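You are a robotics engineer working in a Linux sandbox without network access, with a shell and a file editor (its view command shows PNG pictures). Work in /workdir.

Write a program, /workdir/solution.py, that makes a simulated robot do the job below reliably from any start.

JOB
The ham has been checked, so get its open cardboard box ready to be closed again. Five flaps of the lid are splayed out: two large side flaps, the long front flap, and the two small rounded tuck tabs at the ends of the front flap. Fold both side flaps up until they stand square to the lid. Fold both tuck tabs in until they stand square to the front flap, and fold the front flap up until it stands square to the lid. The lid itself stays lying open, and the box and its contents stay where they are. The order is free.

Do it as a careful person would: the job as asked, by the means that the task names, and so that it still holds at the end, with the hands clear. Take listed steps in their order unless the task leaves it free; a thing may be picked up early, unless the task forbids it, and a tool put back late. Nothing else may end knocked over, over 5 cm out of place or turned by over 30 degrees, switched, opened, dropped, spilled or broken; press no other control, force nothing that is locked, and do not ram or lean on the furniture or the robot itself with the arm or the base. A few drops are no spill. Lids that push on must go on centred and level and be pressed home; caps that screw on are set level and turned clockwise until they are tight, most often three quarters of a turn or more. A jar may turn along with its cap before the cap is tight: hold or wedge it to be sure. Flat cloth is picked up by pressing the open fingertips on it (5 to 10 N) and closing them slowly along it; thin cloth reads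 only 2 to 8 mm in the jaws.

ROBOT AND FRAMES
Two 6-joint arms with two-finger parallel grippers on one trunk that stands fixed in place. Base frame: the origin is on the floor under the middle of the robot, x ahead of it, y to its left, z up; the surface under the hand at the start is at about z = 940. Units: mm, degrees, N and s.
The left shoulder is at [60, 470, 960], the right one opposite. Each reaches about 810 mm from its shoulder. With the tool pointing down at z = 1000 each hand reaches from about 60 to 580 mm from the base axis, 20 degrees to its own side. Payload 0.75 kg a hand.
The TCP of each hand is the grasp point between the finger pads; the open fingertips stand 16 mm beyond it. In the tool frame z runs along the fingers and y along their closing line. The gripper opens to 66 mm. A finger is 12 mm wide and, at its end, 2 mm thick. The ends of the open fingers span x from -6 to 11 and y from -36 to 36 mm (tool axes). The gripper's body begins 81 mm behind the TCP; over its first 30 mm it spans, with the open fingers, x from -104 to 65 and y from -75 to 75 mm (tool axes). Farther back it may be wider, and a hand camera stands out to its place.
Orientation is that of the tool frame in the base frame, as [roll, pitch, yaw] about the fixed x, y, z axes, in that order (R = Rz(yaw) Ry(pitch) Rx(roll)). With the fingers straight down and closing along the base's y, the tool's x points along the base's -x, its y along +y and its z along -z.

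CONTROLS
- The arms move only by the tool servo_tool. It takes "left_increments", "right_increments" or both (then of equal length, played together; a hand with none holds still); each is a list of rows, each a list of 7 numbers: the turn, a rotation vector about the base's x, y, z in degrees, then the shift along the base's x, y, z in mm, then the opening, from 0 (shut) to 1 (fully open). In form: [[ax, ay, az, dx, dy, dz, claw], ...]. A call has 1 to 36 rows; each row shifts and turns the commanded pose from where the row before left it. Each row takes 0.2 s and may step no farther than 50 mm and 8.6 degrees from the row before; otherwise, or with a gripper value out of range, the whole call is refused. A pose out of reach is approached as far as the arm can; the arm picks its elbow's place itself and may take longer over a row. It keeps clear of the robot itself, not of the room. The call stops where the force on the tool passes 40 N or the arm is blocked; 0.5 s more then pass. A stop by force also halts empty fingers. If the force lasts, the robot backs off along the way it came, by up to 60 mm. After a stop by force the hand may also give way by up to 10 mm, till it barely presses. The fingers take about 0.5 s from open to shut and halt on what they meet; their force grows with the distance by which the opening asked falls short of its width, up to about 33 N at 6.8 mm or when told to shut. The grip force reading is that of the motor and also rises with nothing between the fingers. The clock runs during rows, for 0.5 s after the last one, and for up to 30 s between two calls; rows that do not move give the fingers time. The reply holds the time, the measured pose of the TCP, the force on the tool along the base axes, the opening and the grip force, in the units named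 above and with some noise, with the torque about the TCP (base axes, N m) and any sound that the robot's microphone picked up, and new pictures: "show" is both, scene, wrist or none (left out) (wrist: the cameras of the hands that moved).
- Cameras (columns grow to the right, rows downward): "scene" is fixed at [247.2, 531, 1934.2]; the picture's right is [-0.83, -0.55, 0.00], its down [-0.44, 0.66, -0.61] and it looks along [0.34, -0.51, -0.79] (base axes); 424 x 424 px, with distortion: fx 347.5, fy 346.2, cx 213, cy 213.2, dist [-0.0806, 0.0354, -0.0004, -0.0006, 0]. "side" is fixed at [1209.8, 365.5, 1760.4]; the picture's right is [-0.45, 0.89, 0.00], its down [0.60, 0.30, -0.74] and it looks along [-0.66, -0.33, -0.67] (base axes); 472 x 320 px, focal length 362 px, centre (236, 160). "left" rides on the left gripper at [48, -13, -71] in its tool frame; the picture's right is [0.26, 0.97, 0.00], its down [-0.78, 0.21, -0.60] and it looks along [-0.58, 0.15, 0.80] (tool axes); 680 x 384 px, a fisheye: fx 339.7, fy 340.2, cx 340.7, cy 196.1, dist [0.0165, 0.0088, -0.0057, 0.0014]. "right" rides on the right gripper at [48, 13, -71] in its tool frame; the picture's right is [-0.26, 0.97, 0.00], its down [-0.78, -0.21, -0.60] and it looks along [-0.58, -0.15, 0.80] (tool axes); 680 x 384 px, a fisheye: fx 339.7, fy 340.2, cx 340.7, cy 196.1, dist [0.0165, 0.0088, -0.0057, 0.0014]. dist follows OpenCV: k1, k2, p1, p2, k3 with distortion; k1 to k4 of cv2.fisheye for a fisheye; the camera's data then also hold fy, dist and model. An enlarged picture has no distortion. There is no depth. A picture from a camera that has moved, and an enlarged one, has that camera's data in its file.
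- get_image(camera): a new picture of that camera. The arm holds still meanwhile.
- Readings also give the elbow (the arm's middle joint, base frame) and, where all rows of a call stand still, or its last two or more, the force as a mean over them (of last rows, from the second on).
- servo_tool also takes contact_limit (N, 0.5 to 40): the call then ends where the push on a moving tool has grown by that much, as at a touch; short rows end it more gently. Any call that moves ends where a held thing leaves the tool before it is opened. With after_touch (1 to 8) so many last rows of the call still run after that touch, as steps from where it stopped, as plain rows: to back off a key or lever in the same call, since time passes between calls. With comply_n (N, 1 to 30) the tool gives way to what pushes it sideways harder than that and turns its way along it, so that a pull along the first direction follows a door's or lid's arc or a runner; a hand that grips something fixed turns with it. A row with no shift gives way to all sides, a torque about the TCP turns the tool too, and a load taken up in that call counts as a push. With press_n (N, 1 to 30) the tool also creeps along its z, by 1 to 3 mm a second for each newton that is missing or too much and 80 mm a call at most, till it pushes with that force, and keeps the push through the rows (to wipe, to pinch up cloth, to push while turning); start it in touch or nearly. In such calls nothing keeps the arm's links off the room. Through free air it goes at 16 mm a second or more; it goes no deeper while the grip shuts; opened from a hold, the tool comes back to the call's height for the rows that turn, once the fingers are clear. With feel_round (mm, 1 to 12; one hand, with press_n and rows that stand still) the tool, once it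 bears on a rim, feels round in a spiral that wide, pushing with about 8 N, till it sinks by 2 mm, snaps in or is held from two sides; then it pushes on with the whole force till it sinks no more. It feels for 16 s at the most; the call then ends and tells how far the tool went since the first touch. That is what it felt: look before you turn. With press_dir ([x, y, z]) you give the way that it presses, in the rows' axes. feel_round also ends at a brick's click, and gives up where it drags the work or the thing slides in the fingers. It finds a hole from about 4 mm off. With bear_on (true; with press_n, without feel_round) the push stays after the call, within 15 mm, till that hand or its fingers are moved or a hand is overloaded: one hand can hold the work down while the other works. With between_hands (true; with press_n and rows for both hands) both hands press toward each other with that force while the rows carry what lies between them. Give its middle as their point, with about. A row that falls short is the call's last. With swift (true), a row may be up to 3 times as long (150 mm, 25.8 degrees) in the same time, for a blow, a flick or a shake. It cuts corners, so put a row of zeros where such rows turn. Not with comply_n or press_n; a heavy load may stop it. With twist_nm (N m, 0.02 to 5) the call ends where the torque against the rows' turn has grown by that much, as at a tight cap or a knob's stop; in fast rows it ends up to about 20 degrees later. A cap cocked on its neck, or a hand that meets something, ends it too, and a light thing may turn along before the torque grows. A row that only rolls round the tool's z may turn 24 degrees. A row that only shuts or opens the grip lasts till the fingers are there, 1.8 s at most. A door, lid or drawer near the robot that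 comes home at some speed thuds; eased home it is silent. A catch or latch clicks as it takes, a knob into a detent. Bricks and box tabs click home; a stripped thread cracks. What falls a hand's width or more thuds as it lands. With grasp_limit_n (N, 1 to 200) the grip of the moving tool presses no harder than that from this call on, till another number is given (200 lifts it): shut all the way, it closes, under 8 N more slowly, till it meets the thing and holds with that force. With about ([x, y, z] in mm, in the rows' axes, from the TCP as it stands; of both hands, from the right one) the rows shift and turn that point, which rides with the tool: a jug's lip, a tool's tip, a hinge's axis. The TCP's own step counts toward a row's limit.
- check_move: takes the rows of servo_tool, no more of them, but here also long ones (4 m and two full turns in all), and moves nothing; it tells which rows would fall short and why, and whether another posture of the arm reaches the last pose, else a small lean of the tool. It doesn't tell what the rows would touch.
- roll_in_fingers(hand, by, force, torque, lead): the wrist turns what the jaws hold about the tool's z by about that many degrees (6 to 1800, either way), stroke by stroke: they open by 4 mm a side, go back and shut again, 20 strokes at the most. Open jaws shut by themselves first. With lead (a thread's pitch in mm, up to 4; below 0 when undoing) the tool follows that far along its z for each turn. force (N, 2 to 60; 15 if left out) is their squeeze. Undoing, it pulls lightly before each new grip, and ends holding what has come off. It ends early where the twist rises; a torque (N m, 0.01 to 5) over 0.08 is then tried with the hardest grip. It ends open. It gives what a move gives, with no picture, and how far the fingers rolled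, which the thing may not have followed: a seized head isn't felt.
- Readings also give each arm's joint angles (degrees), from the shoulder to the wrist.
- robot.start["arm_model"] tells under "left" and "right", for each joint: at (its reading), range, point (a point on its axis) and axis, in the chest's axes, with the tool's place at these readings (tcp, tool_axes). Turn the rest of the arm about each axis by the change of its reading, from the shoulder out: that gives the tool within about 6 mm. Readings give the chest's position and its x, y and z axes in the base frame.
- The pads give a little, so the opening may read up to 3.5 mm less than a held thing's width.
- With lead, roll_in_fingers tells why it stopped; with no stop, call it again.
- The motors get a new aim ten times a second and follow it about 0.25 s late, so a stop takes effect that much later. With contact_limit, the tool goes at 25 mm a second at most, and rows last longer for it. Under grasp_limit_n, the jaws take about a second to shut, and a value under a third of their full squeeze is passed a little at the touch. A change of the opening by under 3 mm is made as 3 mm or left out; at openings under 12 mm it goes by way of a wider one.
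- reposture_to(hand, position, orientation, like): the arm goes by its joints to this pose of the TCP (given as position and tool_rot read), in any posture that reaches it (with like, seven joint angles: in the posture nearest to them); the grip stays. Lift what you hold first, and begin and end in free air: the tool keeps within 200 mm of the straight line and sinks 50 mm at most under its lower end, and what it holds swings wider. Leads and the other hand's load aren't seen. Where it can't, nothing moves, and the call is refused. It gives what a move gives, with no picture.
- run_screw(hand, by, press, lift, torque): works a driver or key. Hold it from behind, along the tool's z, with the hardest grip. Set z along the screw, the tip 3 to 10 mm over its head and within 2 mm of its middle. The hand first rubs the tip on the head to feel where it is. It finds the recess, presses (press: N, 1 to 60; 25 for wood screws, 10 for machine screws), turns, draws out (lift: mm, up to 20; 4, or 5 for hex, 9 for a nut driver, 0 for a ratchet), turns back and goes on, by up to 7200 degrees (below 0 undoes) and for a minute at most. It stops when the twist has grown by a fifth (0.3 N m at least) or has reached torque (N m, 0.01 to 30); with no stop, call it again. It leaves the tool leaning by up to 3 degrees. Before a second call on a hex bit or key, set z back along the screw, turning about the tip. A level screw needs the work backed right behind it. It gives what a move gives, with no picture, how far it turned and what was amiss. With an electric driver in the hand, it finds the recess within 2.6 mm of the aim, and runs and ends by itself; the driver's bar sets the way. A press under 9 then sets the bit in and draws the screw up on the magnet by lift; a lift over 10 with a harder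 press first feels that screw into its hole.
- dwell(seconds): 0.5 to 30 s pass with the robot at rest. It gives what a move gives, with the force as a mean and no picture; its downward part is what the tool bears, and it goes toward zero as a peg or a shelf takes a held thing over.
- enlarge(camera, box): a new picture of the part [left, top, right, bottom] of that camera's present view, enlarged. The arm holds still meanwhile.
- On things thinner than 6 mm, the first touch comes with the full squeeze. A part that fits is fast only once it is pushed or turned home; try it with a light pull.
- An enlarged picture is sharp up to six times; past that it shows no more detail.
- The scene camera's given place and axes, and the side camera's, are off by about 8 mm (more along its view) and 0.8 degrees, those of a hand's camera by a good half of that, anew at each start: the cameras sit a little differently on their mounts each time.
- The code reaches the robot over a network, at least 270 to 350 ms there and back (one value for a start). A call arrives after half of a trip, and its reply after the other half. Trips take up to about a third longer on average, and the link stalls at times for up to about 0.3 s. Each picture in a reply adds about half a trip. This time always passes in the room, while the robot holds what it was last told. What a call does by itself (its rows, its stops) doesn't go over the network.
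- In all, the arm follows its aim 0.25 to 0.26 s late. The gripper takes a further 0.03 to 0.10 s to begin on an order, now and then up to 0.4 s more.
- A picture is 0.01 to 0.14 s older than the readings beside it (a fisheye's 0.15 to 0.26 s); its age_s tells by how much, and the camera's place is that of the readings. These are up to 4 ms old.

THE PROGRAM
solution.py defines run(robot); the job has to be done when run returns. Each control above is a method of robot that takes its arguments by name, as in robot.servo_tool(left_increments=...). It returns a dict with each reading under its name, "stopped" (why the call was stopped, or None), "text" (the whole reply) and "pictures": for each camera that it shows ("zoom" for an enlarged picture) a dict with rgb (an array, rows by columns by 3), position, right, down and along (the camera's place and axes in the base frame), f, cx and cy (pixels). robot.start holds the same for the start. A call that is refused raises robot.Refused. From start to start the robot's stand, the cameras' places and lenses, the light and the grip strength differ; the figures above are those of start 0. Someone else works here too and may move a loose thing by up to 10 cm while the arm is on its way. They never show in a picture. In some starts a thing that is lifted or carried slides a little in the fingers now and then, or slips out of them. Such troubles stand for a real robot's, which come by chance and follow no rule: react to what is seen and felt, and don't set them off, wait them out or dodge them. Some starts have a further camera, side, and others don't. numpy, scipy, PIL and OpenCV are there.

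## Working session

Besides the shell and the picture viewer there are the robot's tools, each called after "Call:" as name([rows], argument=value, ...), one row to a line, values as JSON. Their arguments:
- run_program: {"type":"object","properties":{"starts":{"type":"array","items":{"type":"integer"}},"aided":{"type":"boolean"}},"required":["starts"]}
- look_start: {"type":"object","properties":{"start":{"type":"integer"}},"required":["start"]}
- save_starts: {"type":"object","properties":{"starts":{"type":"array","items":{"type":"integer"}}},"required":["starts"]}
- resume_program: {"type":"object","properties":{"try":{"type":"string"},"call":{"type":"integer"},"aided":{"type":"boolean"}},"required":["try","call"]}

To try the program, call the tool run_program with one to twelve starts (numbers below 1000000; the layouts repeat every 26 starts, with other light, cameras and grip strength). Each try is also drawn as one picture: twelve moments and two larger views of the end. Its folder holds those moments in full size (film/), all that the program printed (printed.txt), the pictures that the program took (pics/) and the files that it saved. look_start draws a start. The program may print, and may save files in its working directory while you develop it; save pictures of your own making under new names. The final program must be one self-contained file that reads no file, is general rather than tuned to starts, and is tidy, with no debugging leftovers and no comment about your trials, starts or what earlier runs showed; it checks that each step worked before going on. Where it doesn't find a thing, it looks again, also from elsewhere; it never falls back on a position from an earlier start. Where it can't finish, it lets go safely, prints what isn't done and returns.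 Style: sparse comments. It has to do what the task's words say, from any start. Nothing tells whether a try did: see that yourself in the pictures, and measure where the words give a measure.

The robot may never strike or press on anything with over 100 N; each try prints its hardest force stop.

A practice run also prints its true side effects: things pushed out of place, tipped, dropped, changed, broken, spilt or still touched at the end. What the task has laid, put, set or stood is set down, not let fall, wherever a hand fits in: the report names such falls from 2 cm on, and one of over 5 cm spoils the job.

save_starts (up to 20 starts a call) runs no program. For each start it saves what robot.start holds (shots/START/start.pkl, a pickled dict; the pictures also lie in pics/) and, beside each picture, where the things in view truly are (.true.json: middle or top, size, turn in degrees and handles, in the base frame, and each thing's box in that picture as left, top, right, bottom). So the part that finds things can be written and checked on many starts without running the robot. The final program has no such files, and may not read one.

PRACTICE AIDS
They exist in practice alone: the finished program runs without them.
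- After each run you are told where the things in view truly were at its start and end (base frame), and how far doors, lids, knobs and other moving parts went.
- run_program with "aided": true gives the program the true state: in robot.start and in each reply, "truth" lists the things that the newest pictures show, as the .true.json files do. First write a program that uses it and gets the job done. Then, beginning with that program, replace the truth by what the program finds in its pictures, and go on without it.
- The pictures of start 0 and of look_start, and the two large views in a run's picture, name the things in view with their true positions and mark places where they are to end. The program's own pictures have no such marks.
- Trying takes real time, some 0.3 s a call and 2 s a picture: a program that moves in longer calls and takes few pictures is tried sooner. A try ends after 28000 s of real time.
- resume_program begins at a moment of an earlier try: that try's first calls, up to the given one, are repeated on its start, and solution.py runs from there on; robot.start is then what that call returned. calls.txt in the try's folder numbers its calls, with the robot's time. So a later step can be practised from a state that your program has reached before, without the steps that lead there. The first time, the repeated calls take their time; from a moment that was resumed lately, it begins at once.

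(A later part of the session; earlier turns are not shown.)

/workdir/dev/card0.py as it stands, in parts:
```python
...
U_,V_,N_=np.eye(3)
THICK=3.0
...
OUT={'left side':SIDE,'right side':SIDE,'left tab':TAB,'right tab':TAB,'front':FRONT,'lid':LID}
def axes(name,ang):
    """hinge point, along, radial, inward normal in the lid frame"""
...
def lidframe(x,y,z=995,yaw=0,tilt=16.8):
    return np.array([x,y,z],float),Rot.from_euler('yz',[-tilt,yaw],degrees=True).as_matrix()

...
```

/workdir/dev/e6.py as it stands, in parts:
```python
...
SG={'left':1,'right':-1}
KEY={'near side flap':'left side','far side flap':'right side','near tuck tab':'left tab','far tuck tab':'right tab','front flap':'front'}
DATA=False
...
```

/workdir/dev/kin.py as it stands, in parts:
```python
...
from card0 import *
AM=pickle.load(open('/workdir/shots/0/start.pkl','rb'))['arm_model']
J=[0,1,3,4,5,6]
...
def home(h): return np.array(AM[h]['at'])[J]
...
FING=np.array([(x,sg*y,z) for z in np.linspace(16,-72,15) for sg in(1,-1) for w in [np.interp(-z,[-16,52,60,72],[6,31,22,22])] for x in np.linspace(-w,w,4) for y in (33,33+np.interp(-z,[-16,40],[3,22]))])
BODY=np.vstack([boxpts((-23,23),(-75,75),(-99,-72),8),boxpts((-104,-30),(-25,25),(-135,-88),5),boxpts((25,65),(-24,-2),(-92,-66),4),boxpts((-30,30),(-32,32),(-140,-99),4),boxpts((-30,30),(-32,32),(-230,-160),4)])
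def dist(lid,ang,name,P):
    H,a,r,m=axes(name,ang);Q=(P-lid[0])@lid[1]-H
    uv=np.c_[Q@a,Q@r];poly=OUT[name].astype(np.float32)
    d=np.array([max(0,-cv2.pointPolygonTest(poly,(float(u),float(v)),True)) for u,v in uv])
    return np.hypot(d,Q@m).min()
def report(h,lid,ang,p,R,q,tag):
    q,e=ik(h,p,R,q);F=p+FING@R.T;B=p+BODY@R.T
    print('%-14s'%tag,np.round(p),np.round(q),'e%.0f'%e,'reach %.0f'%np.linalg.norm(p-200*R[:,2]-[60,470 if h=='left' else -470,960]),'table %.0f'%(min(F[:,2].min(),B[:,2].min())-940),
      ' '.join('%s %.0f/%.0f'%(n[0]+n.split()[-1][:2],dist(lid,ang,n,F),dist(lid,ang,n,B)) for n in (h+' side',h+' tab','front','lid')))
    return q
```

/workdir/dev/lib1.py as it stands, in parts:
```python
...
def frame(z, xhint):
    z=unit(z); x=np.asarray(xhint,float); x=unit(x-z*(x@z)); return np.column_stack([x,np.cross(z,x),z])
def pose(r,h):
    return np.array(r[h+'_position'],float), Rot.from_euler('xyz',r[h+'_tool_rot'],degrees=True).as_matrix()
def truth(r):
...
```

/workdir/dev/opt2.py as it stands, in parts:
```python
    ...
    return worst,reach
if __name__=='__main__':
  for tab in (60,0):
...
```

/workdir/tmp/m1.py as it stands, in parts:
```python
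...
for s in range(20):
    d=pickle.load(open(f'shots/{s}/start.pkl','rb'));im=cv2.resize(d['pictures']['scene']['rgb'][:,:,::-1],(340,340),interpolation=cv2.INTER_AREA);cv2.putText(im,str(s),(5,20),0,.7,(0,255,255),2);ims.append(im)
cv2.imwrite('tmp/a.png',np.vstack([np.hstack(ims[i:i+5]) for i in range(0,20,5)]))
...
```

View /workdir/tmp/a.png

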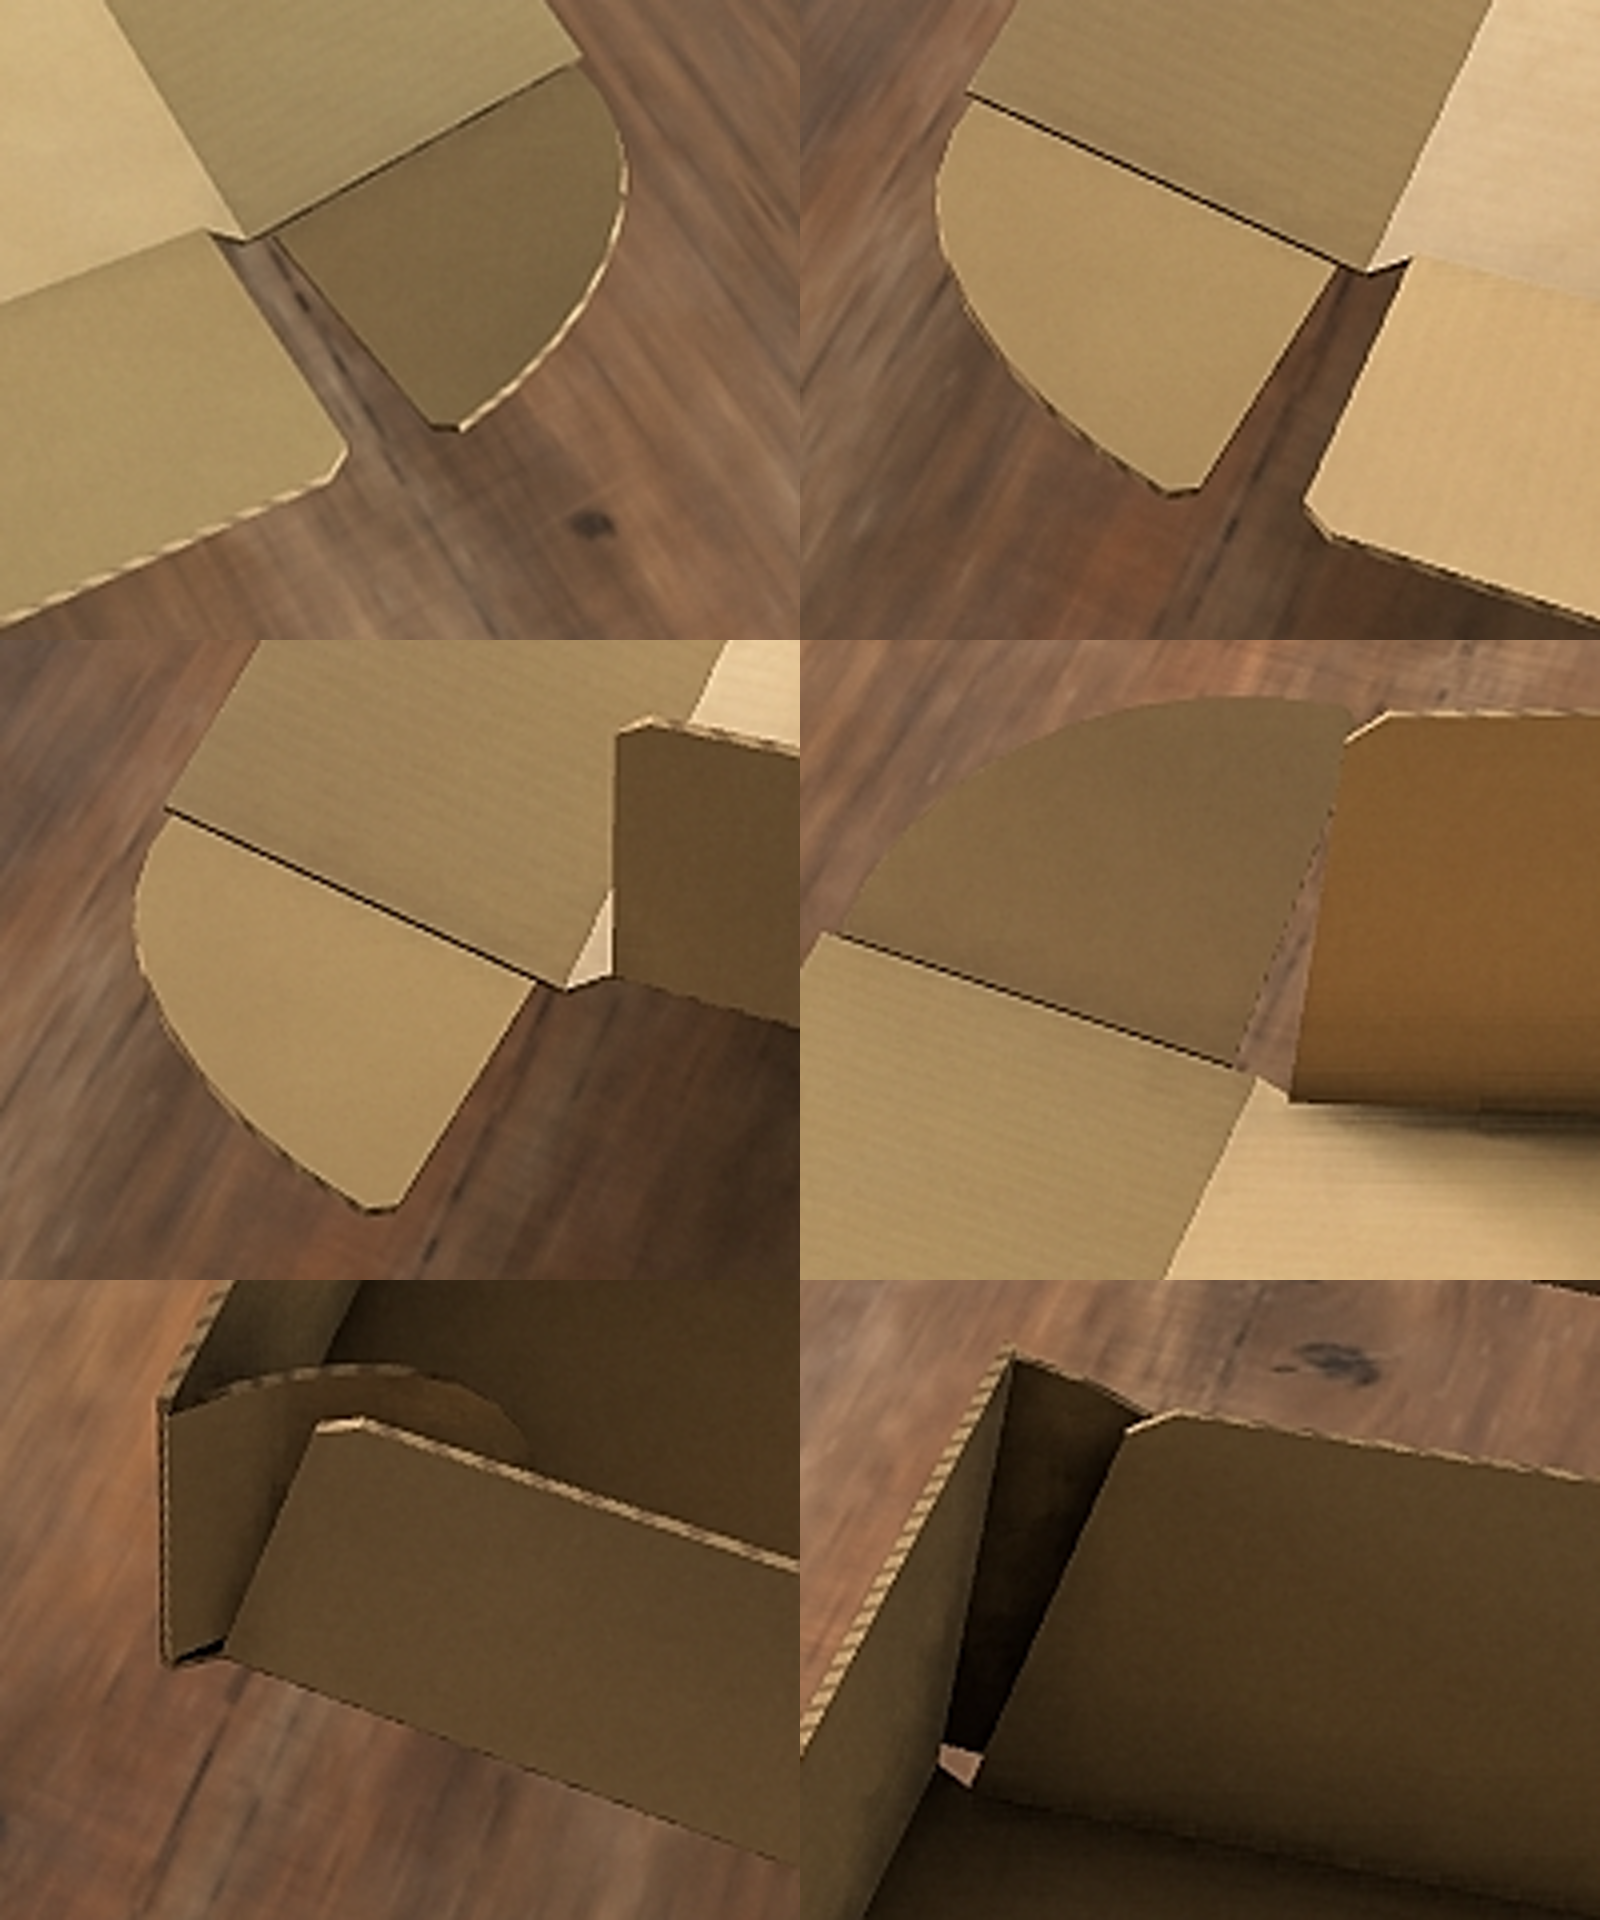

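```bash
cd /workdir; cat > dev/pv.py <<'E'
import sys; sys.path.insert(0,'/workdir/dev')
from kin import *
from lib1 import frame,unit
S0=pickle.load(open('/workdir/shots/0/start.pkl','rb'))
def camtool(h):
    c=S0['pictures'][h];R=Rot.from_euler('xyz',S0[h+'_tool_rot'],degrees=True).as_matrix();p=np.array(S0[h+'_position'])
    return (c['position']-p)@R,R.T@np.column_stack([c['right'],c['down'],c['along']])
def proj(c,pos,R,P):
    q=(P-pos)@R
    r=np.hypot(q[:,0],q[:,1]);t=np.arctan2(r,q[:,2]);k=c['dist'];td=t*(1+k[0]*t**2+k[1]*t**4+k[2]*t**6+k[3]*t**8)
    return np.c_[c['f']*td*q[:,0]/r+c['cx'],c['fy']*td*q[:,1]/r+c['cy']]
def render(h,p,R,lid,ang):
    c=S0['pictures'][h];im=c['rgb'][:,:,::-1].copy();dark=im.max(2)<85;im[~dark]=(60,80,120);bg=im.copy()
    o,Q=camtool(h);pos=p+R@o;Rc=R@Q
    yy,xx=np.mgrid[0:384,0:680];x=(xx-c['cx'])/c['f'];y=(yy-c['cy'])/c['fy'];t=np.hypot(x,y)+1e-9
    d=np.dstack([np.sin(t)*x/t,np.sin(t)*y/t,np.cos(t)])@Rc.T@lid[1];C=(pos-lid[0])@lid[1];best=np.full(xx.shape,1e9)
    for k,n in enumerate(OUT):
        H,a,r,m=axes(n,ang);s=((H-C)@m)/(d@m);X=C+d*s[...,None]-H
        M=np.zeros((800,800),np.uint8);cv2.fillPoly(M,[np.int32(OUT[n]+400)],1)
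        ok=(M[np.clip(X@r+400,0,799).astype(int),np.clip(X@a+400,0,799).astype(int)]>0)&(s>0)&(s<best)
        best[ok]=s[ok];im[ok]=[(200,200,80),(200,200,80),(80,220,80),(80,220,80),(80,160,250),(170,210,240)][k]
    im[dark]=bg[dark];return im
if __name__=='__main__':
  rows=[]
  for lid in (lidframe(617,-50),):
    for h,s,off,z,xh in [('left',1,[-95,355,185],[.42,-.18,-.89],[-.3,1,0]),('left',1,[-70,380,190],[.5,-.25,-.83],[-.1,1,0]),('left',1,[-110,330,190],[.62,-.3,-.72],[-1,.6,0]),('left',1,[-100,260,190],[.62,.1,-.78],[-1,.3,0])]:
        p=lid[0]+np.array(off)*[1,s,1];R=frame(np.array(z)*[1,s,1],np.array(xh)*[1,s,1]);row=[]
        for a in ((60,60,69),(0,60,0),(0,0,0)):
            ang={'left side':a[0],'right side':a[0],'left tab':a[1],'right tab':a[1],'front':a[2]}
            report(h,lid,ang,p,R,home(h),'view');row.append(render(h,p,R,lid,ang))
        rows.append(np.hstack(row))
  cv2.imwrite('/workdir/tmp/a.png',np.vstack(rows))
E
python3 dev/pv.py
```

```text
view           [ 522.  305. 1180.] [ 19.  13.  54.   2.  86. -57.] e0 reach 564 table 211 lsi 143/216 lta 117/186 ffr 152/223 lli 199/281
view           [ 522.  305. 1180.] [ 19.  13.  54.   2.  86. -57.] e0 reach 564 table 211 lsi 101/174 lta 74/160 ffr 76/157 lli 199/281
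view           [ 522.  305. 1180.] [ 19.  13.  54.   2.  86. -57.] e0 reach 564 table 211 lsi 101/174 lta 79/161 ffr 76/157 lli 199/281
view           [ 547.  330. 1185.] [ 13.  11.  57.   8.  78. -75.] e0 reach 557 table 212 lsi 135/207 lta 107/180 ffr 163/221 lli 194/279
view           [ 547.  330. 1185.] [ 13.  11.  57.   8.  78. -75.] e0 reach 557 table 212 lsi 105/181 lta 81/162 ffr 86/160 lli 194/279
view           [ 547.  330. 1185.] [ 13.  11.  57.   8.  78. -75.] e0 reach 557 table 212 lsi 105/181 lta 88/164 ffr 86/160 lli 194/279
view           [ 507.  280. 1185.] [ 22.  -1.  77.   3.  60. -12.] e0 reach 507 table 226 lsi 159/224 lta 129/175 ffr 162/200 lli 202/279
view           [ 507.  280. 1185.] [ 22.  -1.  77.   3.  60. -12.] e0 reach 507 table 226 lsi 115/198 lta 84/170 ffr 83/167 lli 202/279
view           [ 507.  280. 1185.] [ 22.  -1.  77.   3.  60. -12.] e0 reach 507 table 226 lsi 115/198 lta 86/171 ffr 83/167 lli 202/279
view           [ 517.  210. 1185.] [ 40.  20.  46. -28.  86.  12.] e0 reach 578 table 217 lsi 187/261 lta 162/202 ffr 154/200 lli 193/276
view           [ 517.  210. 1185.] [ 40.  20.  46. -28.  86.  12.] e0 reach 578 table 217 lsi 104/188 lta 81/169 ffr 71/153 lli 193/276
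view           [ 517.  210. 1185.] [ 40.  20.  46. -28.  86.  12.] e0 reach 578 table 217 lsi 104/188 lta 81/169 ffr 71/153 lli 193/276
```

View /workdir/tmp/a.png

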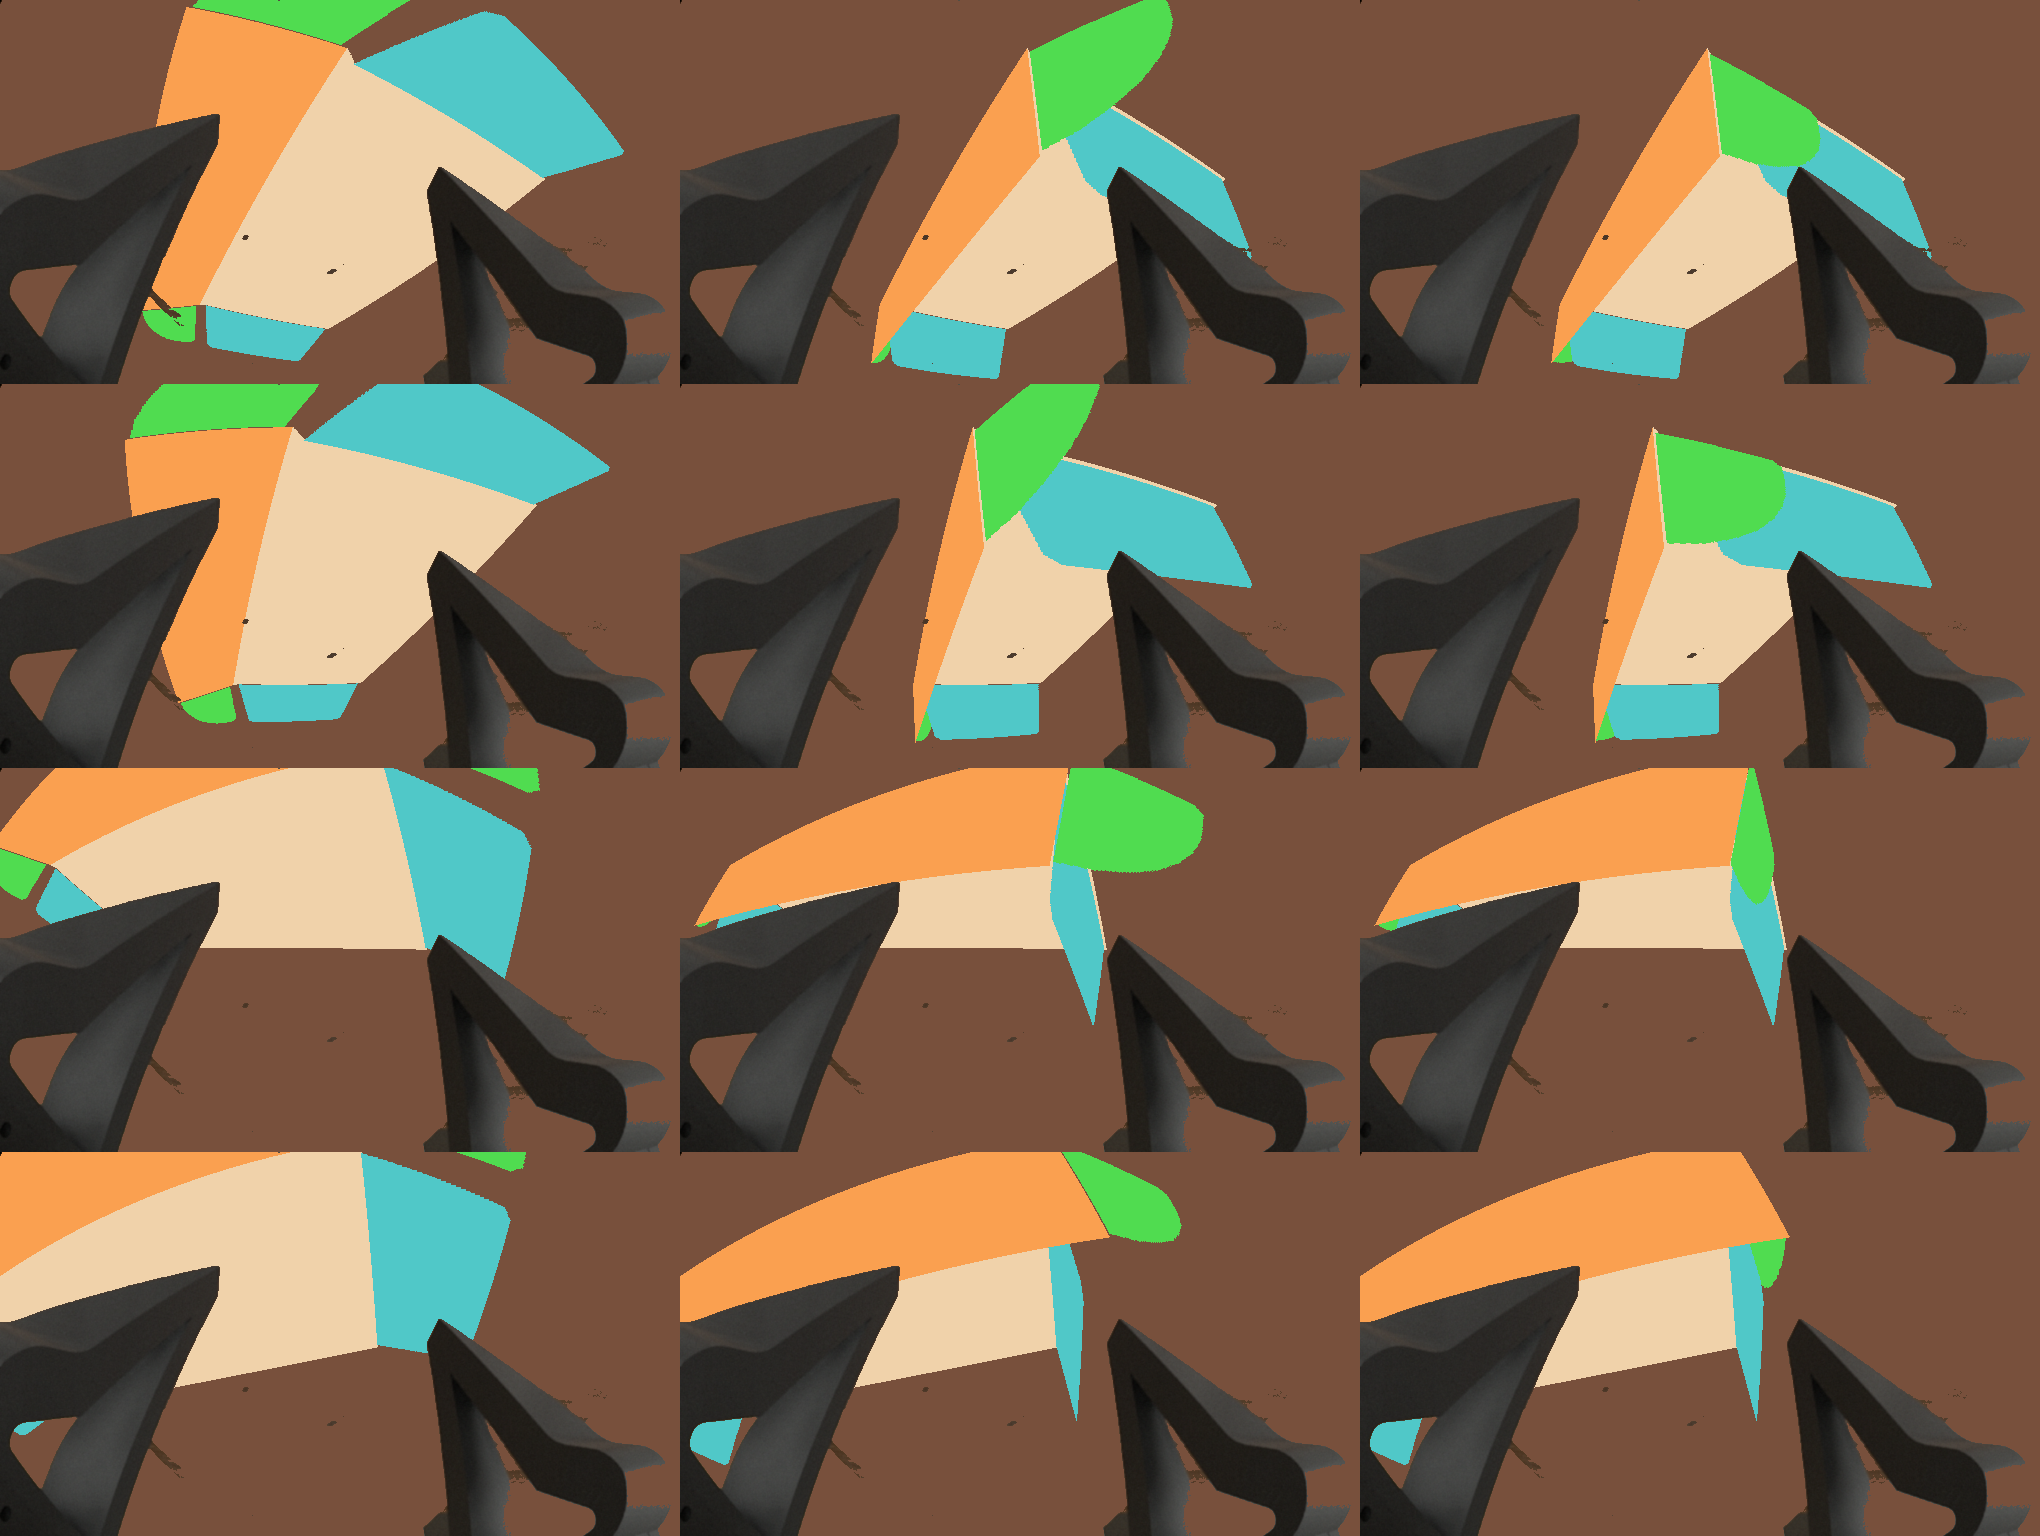

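```bash
cd /workdir; cat > dev/push2.py <<'E'
from card0 import *
def push_pose(lid,ang,name,s,theta,way,g,off=0,back=0):
    H,a,r,m=axes(name,{**ang,name:theta})
    if name=='front': a=a*s
    l,k=(np.radians(np.interp(theta,(0,60),g[x])) for x in('lean','skew'))
    m=m*way
    d=m*np.sin(l)-r*np.cos(l); y=m*np.cos(l)+r*np.sin(l)
    z=d*np.cos(k)+a*np.sin(k)
    depth=g['edge']-g['r']
    tip=H+a*g['a']+r*g['r']+m*(off-THICK/2-depth*np.tan(max(0,-l)))
    p=tip-(16+back)*z+33*y
    y=y*way*s*(1 if name=='front' else -1)
    if name.endswith('tab'): y=-y
    R=np.column_stack([np.cross(y,z),y,z])
    return lid[0]+lid[1]@p,lid[1]@R
def press_pose(lid,ang,s,up,pitch=32):
    H,a,r,m=axes('front',ang);k=np.radians(pitch)
    z=np.array([np.cos(k),0,-np.sin(k)]);x=np.array([-np.sin(k),0,-np.cos(k)])
    p=H+a*s*200+r*132+N_*up+12*z-16*x
    return lid[0]+lid[1]@p,lid[1]@np.column_stack([x,np.cross(z,x),z])
def view_pose(lid,s,k):
    off,z,x=[([-75,385,210],[.5,-.22,-.84],[-.1,1,0]),([-120,310,205],[.52,-.15,-.84],[-1,.5,0])][k]
    f=np.array([1,s,1]);z=z*f/np.linalg.norm(z);x=x*f-z*(x*f@z);x/=np.linalg.norm(x)
    return lid[0]+off*f,np.column_stack([x,np.cross(z,x),z])
IN={'side':dict(a=76,r=100,edge=128,lean=(32,2),skew=(38,25)),
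   'tab':dict(a=48,r=84,edge=108,lean=(128,112),skew=(-35,-35)),
   'front':dict(a=200,r=104,edge=132,lean=(35,-12),skew=(-5,-5))}
E
cat > dev/chk3.py <<'E'
from kin import *
from push2 import *
def path(h,lid,ang,A,B,tag):
    out={}
    for t in np.linspace(0,1,9):
        p=A[0]+(B[0]-A[0])*t;R=Rot.from_rotvec(Rot.from_matrix(B[1]@A[1].T).as_rotvec()*t).as_matrix()@A[1]
        P=p+np.vstack([FING,BODY])@R.T
        for n in (h+' side',h+' tab','front'): out[n]=min(out.get(n,999),round(dist(lid,ang,n,P)))
    print('   path',tag,out)
if __name__=='__main__':
 for lid,h,s in ((lidframe(617,-50),'left',1),(lidframe(617,-50),'right',-1),(lidframe(567,0),'left',1)):
    ang={'left side':60,'right side':60,'left tab':60,'right tab':60,'front':69}
    V=view_pose(lid,s,0);report(h,lid,ang,*V,home(h),'view');report(h,lid,ang,*view_pose(lid,s,1),home(h),'view')
    for name in (h+' side','front',h+' tab'):
        q=home(h);t0=ang[name];g=IN[name.split()[-1]]
        for t in (t0,15,0):
            ang[name]=t
            A=push_pose(lid,ang,name,s,t,1,g,-22,65);B=push_pose(lid,ang,name,s,t,1,g,-22,0)
            path(h,lid,ang,V,A,'to pre');path(h,lid,ang,A,B,'in')
            q=report(h,lid,ang,*A,q,name+' pre');q=report(h,lid,ang,*push_pose(lid,ang,name,s,t,1,g),q,'%d'%t)
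        if name=='front':
            ang[name]=15
            path(h,lid,ang,V,press_pose(lid,ang,s,30),'to press');report(h,lid,ang,*press_pose(lid,ang,s,0),home(h),'press');ang[name]=0
    print()
E
cd dev; python3 chk3.py
```

```text
view           [ 542.  335. 1205.] [ 13.  13.  51.   6.  84. -74.] e0 reach 570 table 232 lsi 153/228 lta 127/202 ffr 184/242 lli 215/300
view           [ 497.  260. 1200.] [28.  9. 58. -7. 82. -1.] e0 reach 557 table 239 lsi 184/252 lta 150/211 ffr 175/229 lli 219/302
   path to pre {'left side': 38, 'left tab': 50, 'front': 154}
   path in {'left side': 23, 'left tab': 22, 'front': 114}
left side pre  [ 630.  397. 1096.] [-11.  24.  76.  77.  65. -32.] e0 reach 511 table 103 lsi 39/114 lta 52/83 ffr 154/186 lli 154/203
60             [ 659.  334. 1096.] [ -3.  29.  69.  75.  58. -27.] e0 reach 530 table 103 lsi 1/53 lta 24/35 ffr 113/135 lli 96/145
   path to pre {'left side': 51, 'left tab': 73, 'front': 149}
   path in {'left side': 22, 'left tab': 48, 'front': 117}
left side pre  [ 598.  314. 1160.] [ 7.  7. 83. 44. 37. -8.] e0 reach 490 table 186 lsi 51/120 lta 73/94 ffr 149/157 lli 150/198
15             [ 644.  259. 1136.] [14. 18. 72. 37. 34.  0.] e0 reach 523 table 163 lsi 0/54 lta 66/55 ffr 115/124 lli 95/144
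   path to pre {'left side': 53, 'left tab': 89, 'front': 146}
   path in {'left side': 22, 'left tab': 65, 'front': 117}
left side pre  [ 592.  278. 1167.] [16.  6. 82. 21. 31. 11.] e0 reach 492 table 197 lsi 53/122 lta 89/98 ffr 146/149 lli 147/196
0              [ 643.  229. 1137.] [20. 19. 70. 14. 30. 19.] e0 reach 529 table 167 lsi 0/53 lta 85/74 ffr 113/121 lli 95/136
   path to pre {'left side': 88, 'left tab': 63, 'front': 28}
   path in {'left side': 133, 'left tab': 61, 'front': 23}
front pre      [ 443.  157. 1027.] [ 57.   8. 115. -97.  50.  32.] e0 reach 373 table 35 lsi 179/234 lta 108/116 ffr 38/107 lli 161/237
69             [ 507.  151. 1031.] [ 50.  15. 105. -98.  43.  28.] e0 reach 415 table 39 lsi 131/176 lta 85/65 ffr 2/48 lli 104/176
   path to pre {'left side': 92, 'left tab': 59, 'front': 52}
   path in {'left side': 101, 'left tab': 75, 'front': 23}
front pre      [ 495.  157. 1144.] [ 47.   8.  80. -43.  53. -31.] e0 reach 500 table 165 lsi 134/187 lta 118/133 ffr 58/124 lli 170/247
15             [ 567.  151. 1119.] [ 41.  20.  68. -39.  49. -37.] e0 reach 532 table 140 lsi 96/113 lta 88/68 ffr 1/51 lli 102/179
   path to pre {'left side': 87, 'left tab': 72, 'front': 63}
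   path in {'left side': 94, 'left tab': 81, 'front': 23}
front pre      [ 521.  157. 1164.] [ 44.  14.  67. -34.  59. -41.] e0 reach 536 table 185 lsi 124/169 lta 121/139 ffr 63/131 lli 167/244
0              [ 593.  151. 1130.] [ 39.  26.  54. -30.  57. -47.] e0 reach 564 table 151 lsi 89/92 lta 90/70 ffr 1/54 lli 102/172
   path to press {'left side': 64, 'left tab': 54, 'front': 29}
press          [ 563.  150. 1119.] [ 46.  18.  82. -79.  45.  90.] e0 reach 493 table 134 lsi 76/130 lta 64/74 ffr 3/55 lli 121/156
   path to pre {'left side': 112, 'left tab': 66, 'front': 78}
   path in {'left side': 89, 'left tab': 19, 'front': 67}
left tab pre   [ 552.  387. 1074.] [ 11.  -4. 119.  32.  -8. -33.] e0 reach 356 table 92 lsi 117/158 lta 69/115 ffr 93/114 lli 126/180
60             [ 631.  368. 1059.] [ 12.  11. 103.  40.  -7. -41.] e0 reach 423 table 77 lsi 73/81 lta 0/40 ffr 57/47 lli 83/104
   path to pre {'left side': 84, 'left tab': 63, 'front': 67}
   path in {'left side': 51, 'left tab': 19, 'front': 52}
left tab pre   [ 634.  373. 1099.] [ -1.  14.  88.  70.  36. -93.] e0 reach 474 table 120 lsi 86/130 lta 63/98 ffr 81/97 lli 117/167
15             [ 689.  317. 1076.] [  5.  26.  74.  64.  31. -85.] e0 reach 516 table 97 lsi 30/52 lta 1/27 ffr 49/32 lli 54/94
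   path to pre {'left side': 71, 'left tab': 59, 'front': 61}
   path in {'left side': 30, 'left tab': 19, 'front': 47}
left tab pre   [ 656.  357. 1105.] [ -2.  22.  74.  63.  48. -90.] e0 reach 518 table 129 lsi 72/119 lta 61/92 ffr 76/91 lli 110/162
0              [ 698.  293. 1079.] [  5.  33.  61.  59.  43. -83.] e0 reach 548 table 103 lsi 8/42 lta 0/22 ffr 45/27 lli 45/91

view           [ 542. -435. 1205.] [ -1.  10.  55.  13.  85. -87.] e0 reach 563 table 232 rsi 153/226 rta 127/202 ffr 184/242 lli 215/302
view           [ 497. -360. 1200.] [ 14.   1.  68.   1.  79. -15.] e0 reach 533 table 239 rsi 184/252 rta 150/207 ffr 175/231 lli 219/301
   path to pre {'right side': 38, 'right tab': 50, 'front': 154}
   path in {'right side': 23, 'right tab': 21, 'front': 114}
right side pre [ 630. -497. 1096.] [-22.  30.  67.  74.  77. -32.] e0 reach 537 table 103 rsi 39/114 rta 52/83 ffr 154/186 lli 154/202
60             [ 659. -434. 1096.] [-14.  32.  63.  74.  70. -28.] e0 reach 544 table 103 rsi 1/49 rta 24/20 ffr 113/132 lli 96/139
   path to pre {'right side': 51, 'right tab': 73, 'front': 149}
   path in {'right side': 22, 'right tab': 48, 'front': 114}
right side pre [ 598. -414. 1160.] [ -7.   7.  83.  54.  49. -22.] e0 reach 489 table 186 rsi 51/120 rta 73/89 ffr 149/153 lli 150/191
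15             [ 644. -359. 1136.] [  1.  16.  76.  50.  42. -17.] e0 reach 512 table 163 rsi 0/48 rta 66/55 ffr 115/112 lli 95/131
   path to pre {'right side': 53, 'right tab': 89, 'front': 142}
   path in {'right side': 22, 'right tab': 65, 'front': 110}
right side pre [ 592. -378. 1167.] [  1.   3.  86.  40.  38. -12.] e0 reach 481 table 197 rsi 53/122 rta 89/98 ffr 146/142 lli 147/187
0              [ 643. -329. 1137.] [ 8. 14. 77. 35. 33. -5.] e0 reach 508 table 167 rsi 0/49 rta 85/74 ffr 113/108 lli 95/128
   path to pre {'right side': 88, 'right tab': 63, 'front': 28}
   path in {'right side': 133, 'right tab': 62, 'front': 23}
front pre      [ 443. -257. 1027.] [  46.   -5.  132. -109.   41.   40.] e0 reach 300 table 35 rsi 179/234 rta 108/117 ffr 38/108 lli 161/236
69             [ 507. -251. 1031.] [  38.    3.  121. -113.   35.   39.] e0 reach 349 table 39 rsi 131/171 rta 85/72 ffr 2/57 lli 104/176
   path to pre {'right side': 92, 'right tab': 59, 'front': 52}
   path in {'right side': 101, 'right tab': 75, 'front': 23}
front pre      [ 495. -257. 1144.] [ 36.  -5.  96. -36.  44. -41.] e0 reach 448 table 165 rsi 134/181 rta 118/133 ffr 58/124 lli 170/252
15             [ 567. -251. 1119.] [ 30.   8.  86. -33.  39. -46.] e0 reach 483 table 140 rsi 96/107 rta 88/72 ffr 1/56 lli 102/182
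   path to pre {'right side': 87, 'right tab': 72, 'front': 63}
   path in {'right side': 94, 'right tab': 81, 'front': 23}
front pre      [ 521. -257. 1164.] [ 33.   1.  84. -27.  50. -51.] e0 reach 488 table 185 rsi 124/166 rta 121/139 ffr 63/131 lli 167/249
0              [ 593. -251. 1130.] [ 28.  13.  74. -24.  46. -55.] e0 reach 518 table 151 rsi 89/91 rta 90/73 ffr 1/57 lli 102/172
   path to press {'right side': 64, 'right tab': 54, 'front': 29}
press          [ 563. -250. 1119.] [ 35.   6.  99. -86.  34.  95.] e0 reach 435 table 134 rsi 76/130 rta 64/74 ffr 3/55 lli 121/156
   path to pre {'right side': 112, 'right tab': 66, 'front': 78}
   path in {'right side': 89, 'right tab': 19, 'front': 67}
right tab pre  [ 552. -487. 1074.] [  -7.   -5.  120.  114.   15. -122.] e0 reach 354 table 93 rsi 117/158 rta 69/115 ffr 93/114 lli 126/180
60             [ 631. -468. 1059.] [  -3.   10.  104.  120.   11. -126.] e0 reach 416 table 78 rsi 73/81 rta 0/40 ffr 57/47 lli 83/104
   path to pre {'right side': 84, 'right tab': 63, 'front': 67}
   path in {'right side': 51, 'right tab': 19, 'front': 52}
right tab pre  [ 634. -473. 1099.] [-15.  17.  84.  71.  49. -98.] e0 reach 486 table 125 rsi 86/130 rta 63/98 ffr 81/97 lli 117/167
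15             [ 689. -417. 1076.] [ -7.  26.  74.  69.  42. -92.] e0 reach 517 table 102 rsi 30/52 rta 1/27 ffr 49/32 lli 54/94
   path to pre {'right side': 71, 'right tab': 59, 'front': 61}
   path in {'right side': 30, 'right tab': 19, 'front': 47}
right tab pre  [ 656. -457. 1105.] [-14.  25.  69.  65.  60. -95.] e0 reach 531 table 135 rsi 72/119 rta 61/92 ffr 76/91 lli 110/162
0              [ 698. -393. 1079.] [ -6.  33.  61.  63.  53. -90.] e0 reach 549 table 109 rsi 8/42 rta 0/22 ffr 45/27 lli 45/91

view           [ 492.  385. 1205.] [  7.  -1.  69.   9.  80. -80.] e0 reach 531 table 232 lsi 153/228 lta 127/202 ffr 184/242 lli 215/300
view           [ 447.  310. 1200.] [25. -6. 75. -5. 78. -4.] e0 reach 513 table 239 lsi 184/252 lta 150/211 ffr 175/229 lli 219/302
   path to pre {'left side': 38, 'left tab': 50, 'front': 154}
   path in {'left side': 23, 'left tab': 22, 'front': 114}
left side pre  [ 580.  447. 1096.] [-18.  17.  87.  77.  72. -38.] e0 reach 477 table 103 lsi 39/114 lta 52/83 ffr 154/186 lli 154/203
60             [ 609.  384. 1096.] [ -9.  20.  84.  78.  64. -35.] e0 reach 489 table 103 lsi 1/53 lta 24/35 ffr 113/135 lli 96/145
   path to pre {'left side': 51, 'left tab': 73, 'front': 149}
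   path in {'left side': 22, 'left tab': 48, 'front': 117}
left side pre  [ 548.  364. 1160.] [  0.  -3.  96.  52.  41. -19.] e0 reach 448 table 186 lsi 51/120 lta 73/94 ffr 149/157 lli 150/198
15             [ 594.  309. 1136.] [  8.   7.  88.  48.  34. -13.] e0 reach 473 table 163 lsi 0/54 lta 66/55 ffr 115/124 lli 95/144
   path to pre {'left side': 53, 'left tab': 89, 'front': 146}
   path in {'left side': 22, 'left tab': 65, 'front': 117}
left side pre  [ 542.  328. 1167.] [10. -5. 96. 31. 32. -1.] e0 reach 446 table 197 lsi 53/122 lta 89/98 ffr 146/149 lli 147/196
0              [ 593.  279. 1137.] [16.  6. 88. 25. 26.  6.] e0 reach 475 table 167 lsi 0/53 lta 85/74 ffr 113/121 lli 95/136
   path to pre {'left side': 88, 'left tab': 63, 'front': 28}
   path in {'left side': 133, 'left tab': 61, 'front': 23}
front pre      [ 393.  207. 1027.] [ 60.  -3. 130. -98.  52.  36.] e0 reach 309 table 35 lsi 179/234 lta 108/116 ffr 38/107 lli 161/237
69             [ 457.  201. 1031.] [  51.    3.  121. -102.   45.   34.] e0 reach 348 table 39 lsi 131/176 lta 85/65 ffr 2/48 lli 104/176
   path to pre {'left side': 92, 'left tab': 59, 'front': 52}
   path in {'left side': 101, 'left tab': 75, 'front': 23}
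front pre      [ 445.  207. 1144.] [ 48.  -5.  97. -44.  51. -28.] e0 reach 445 table 165 lsi 134/187 lta 118/133 ffr 58/124 lli 170/247
15             [ 517.  201. 1119.] [ 41.   5.  89. -42.  44. -33.] e0 reach 473 table 140 lsi 96/113 lta 88/68 ffr 1/51 lli 102/179
   path to pre {'left side': 87, 'left tab': 72, 'front': 63}
   path in {'left side': 94, 'left tab': 81, 'front': 23}
front pre      [ 471.  207. 1164.] [ 44.  -1.  86. -36.  55. -38.] e0 reach 482 table 185 lsi 124/169 lta 121/139 ffr 63/131 lli 167/244
0              [ 543.  201. 1130.] [ 38.  10.  78. -33.  49. -43.] e0 reach 506 table 151 lsi 89/92 lta 90/70 ffr 1/54 lli 102/172
   path to press {'left side': 64, 'left tab': 54, 'front': 29}
press          [ 513.  200. 1119.] [ 46.   5. 101. -84.  44.  97.] e0 reach 431 table 134 lsi 76/130 lta 64/74 ffr 3/55 lli 121/156
   path to pre {'left side': 112, 'left tab': 66, 'front': 78}
   path in {'left side': 89, 'left tab': 19, 'front': 67}
left tab pre   [ 502.  437. 1074.] [  2. -14. 130. -32.  -8.  28.] e0 reach 309 table 92 lsi 117/158 lta 69/115 ffr 93/114 lli 126/180
60             [ 581.  418. 1059.] [  5.   1. 116. -12.  -9.   9.] e0 reach 371 table 77 lsi 73/81 lta 0/40 ffr 57/47 lli 83/104
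   path to pre {'left side': 84, 'left tab': 63, 'front': 67}
   path in {'left side': 51, 'left tab': 19, 'front': 52}
left tab pre   [ 584.  423. 1099.] [  -9.    6.  100. -106.  -43.   79.] e0 reach 434 table 120 lsi 86/130 lta 63/98 ffr 81/97 lli 117/167
15             [ 639.  367. 1076.] [  -1.   16.   90. -106.  -34.   82.] e0 reach 468 table 97 lsi 30/52 lta 1/27 ffr 49/32 lli 54/94
   path to pre {'left side': 71, 'left tab': 59, 'front': 61}
   path in {'left side': 30, 'left tab': 19, 'front': 47}
left tab pre   [ 606.  407. 1105.] [  -9.   13.   87. -112.  -53.   81.] e0 reach 478 table 129 lsi 72/119 lta 61/92 ffr 76/91 lli 110/162
0              [ 648.  343. 1079.] [  -0.   21.   80. -113.  -45.   84.] e0 reach 500 table 103 lsi 8/42 lta 0/22 ffr 45/27 lli 45/91
```

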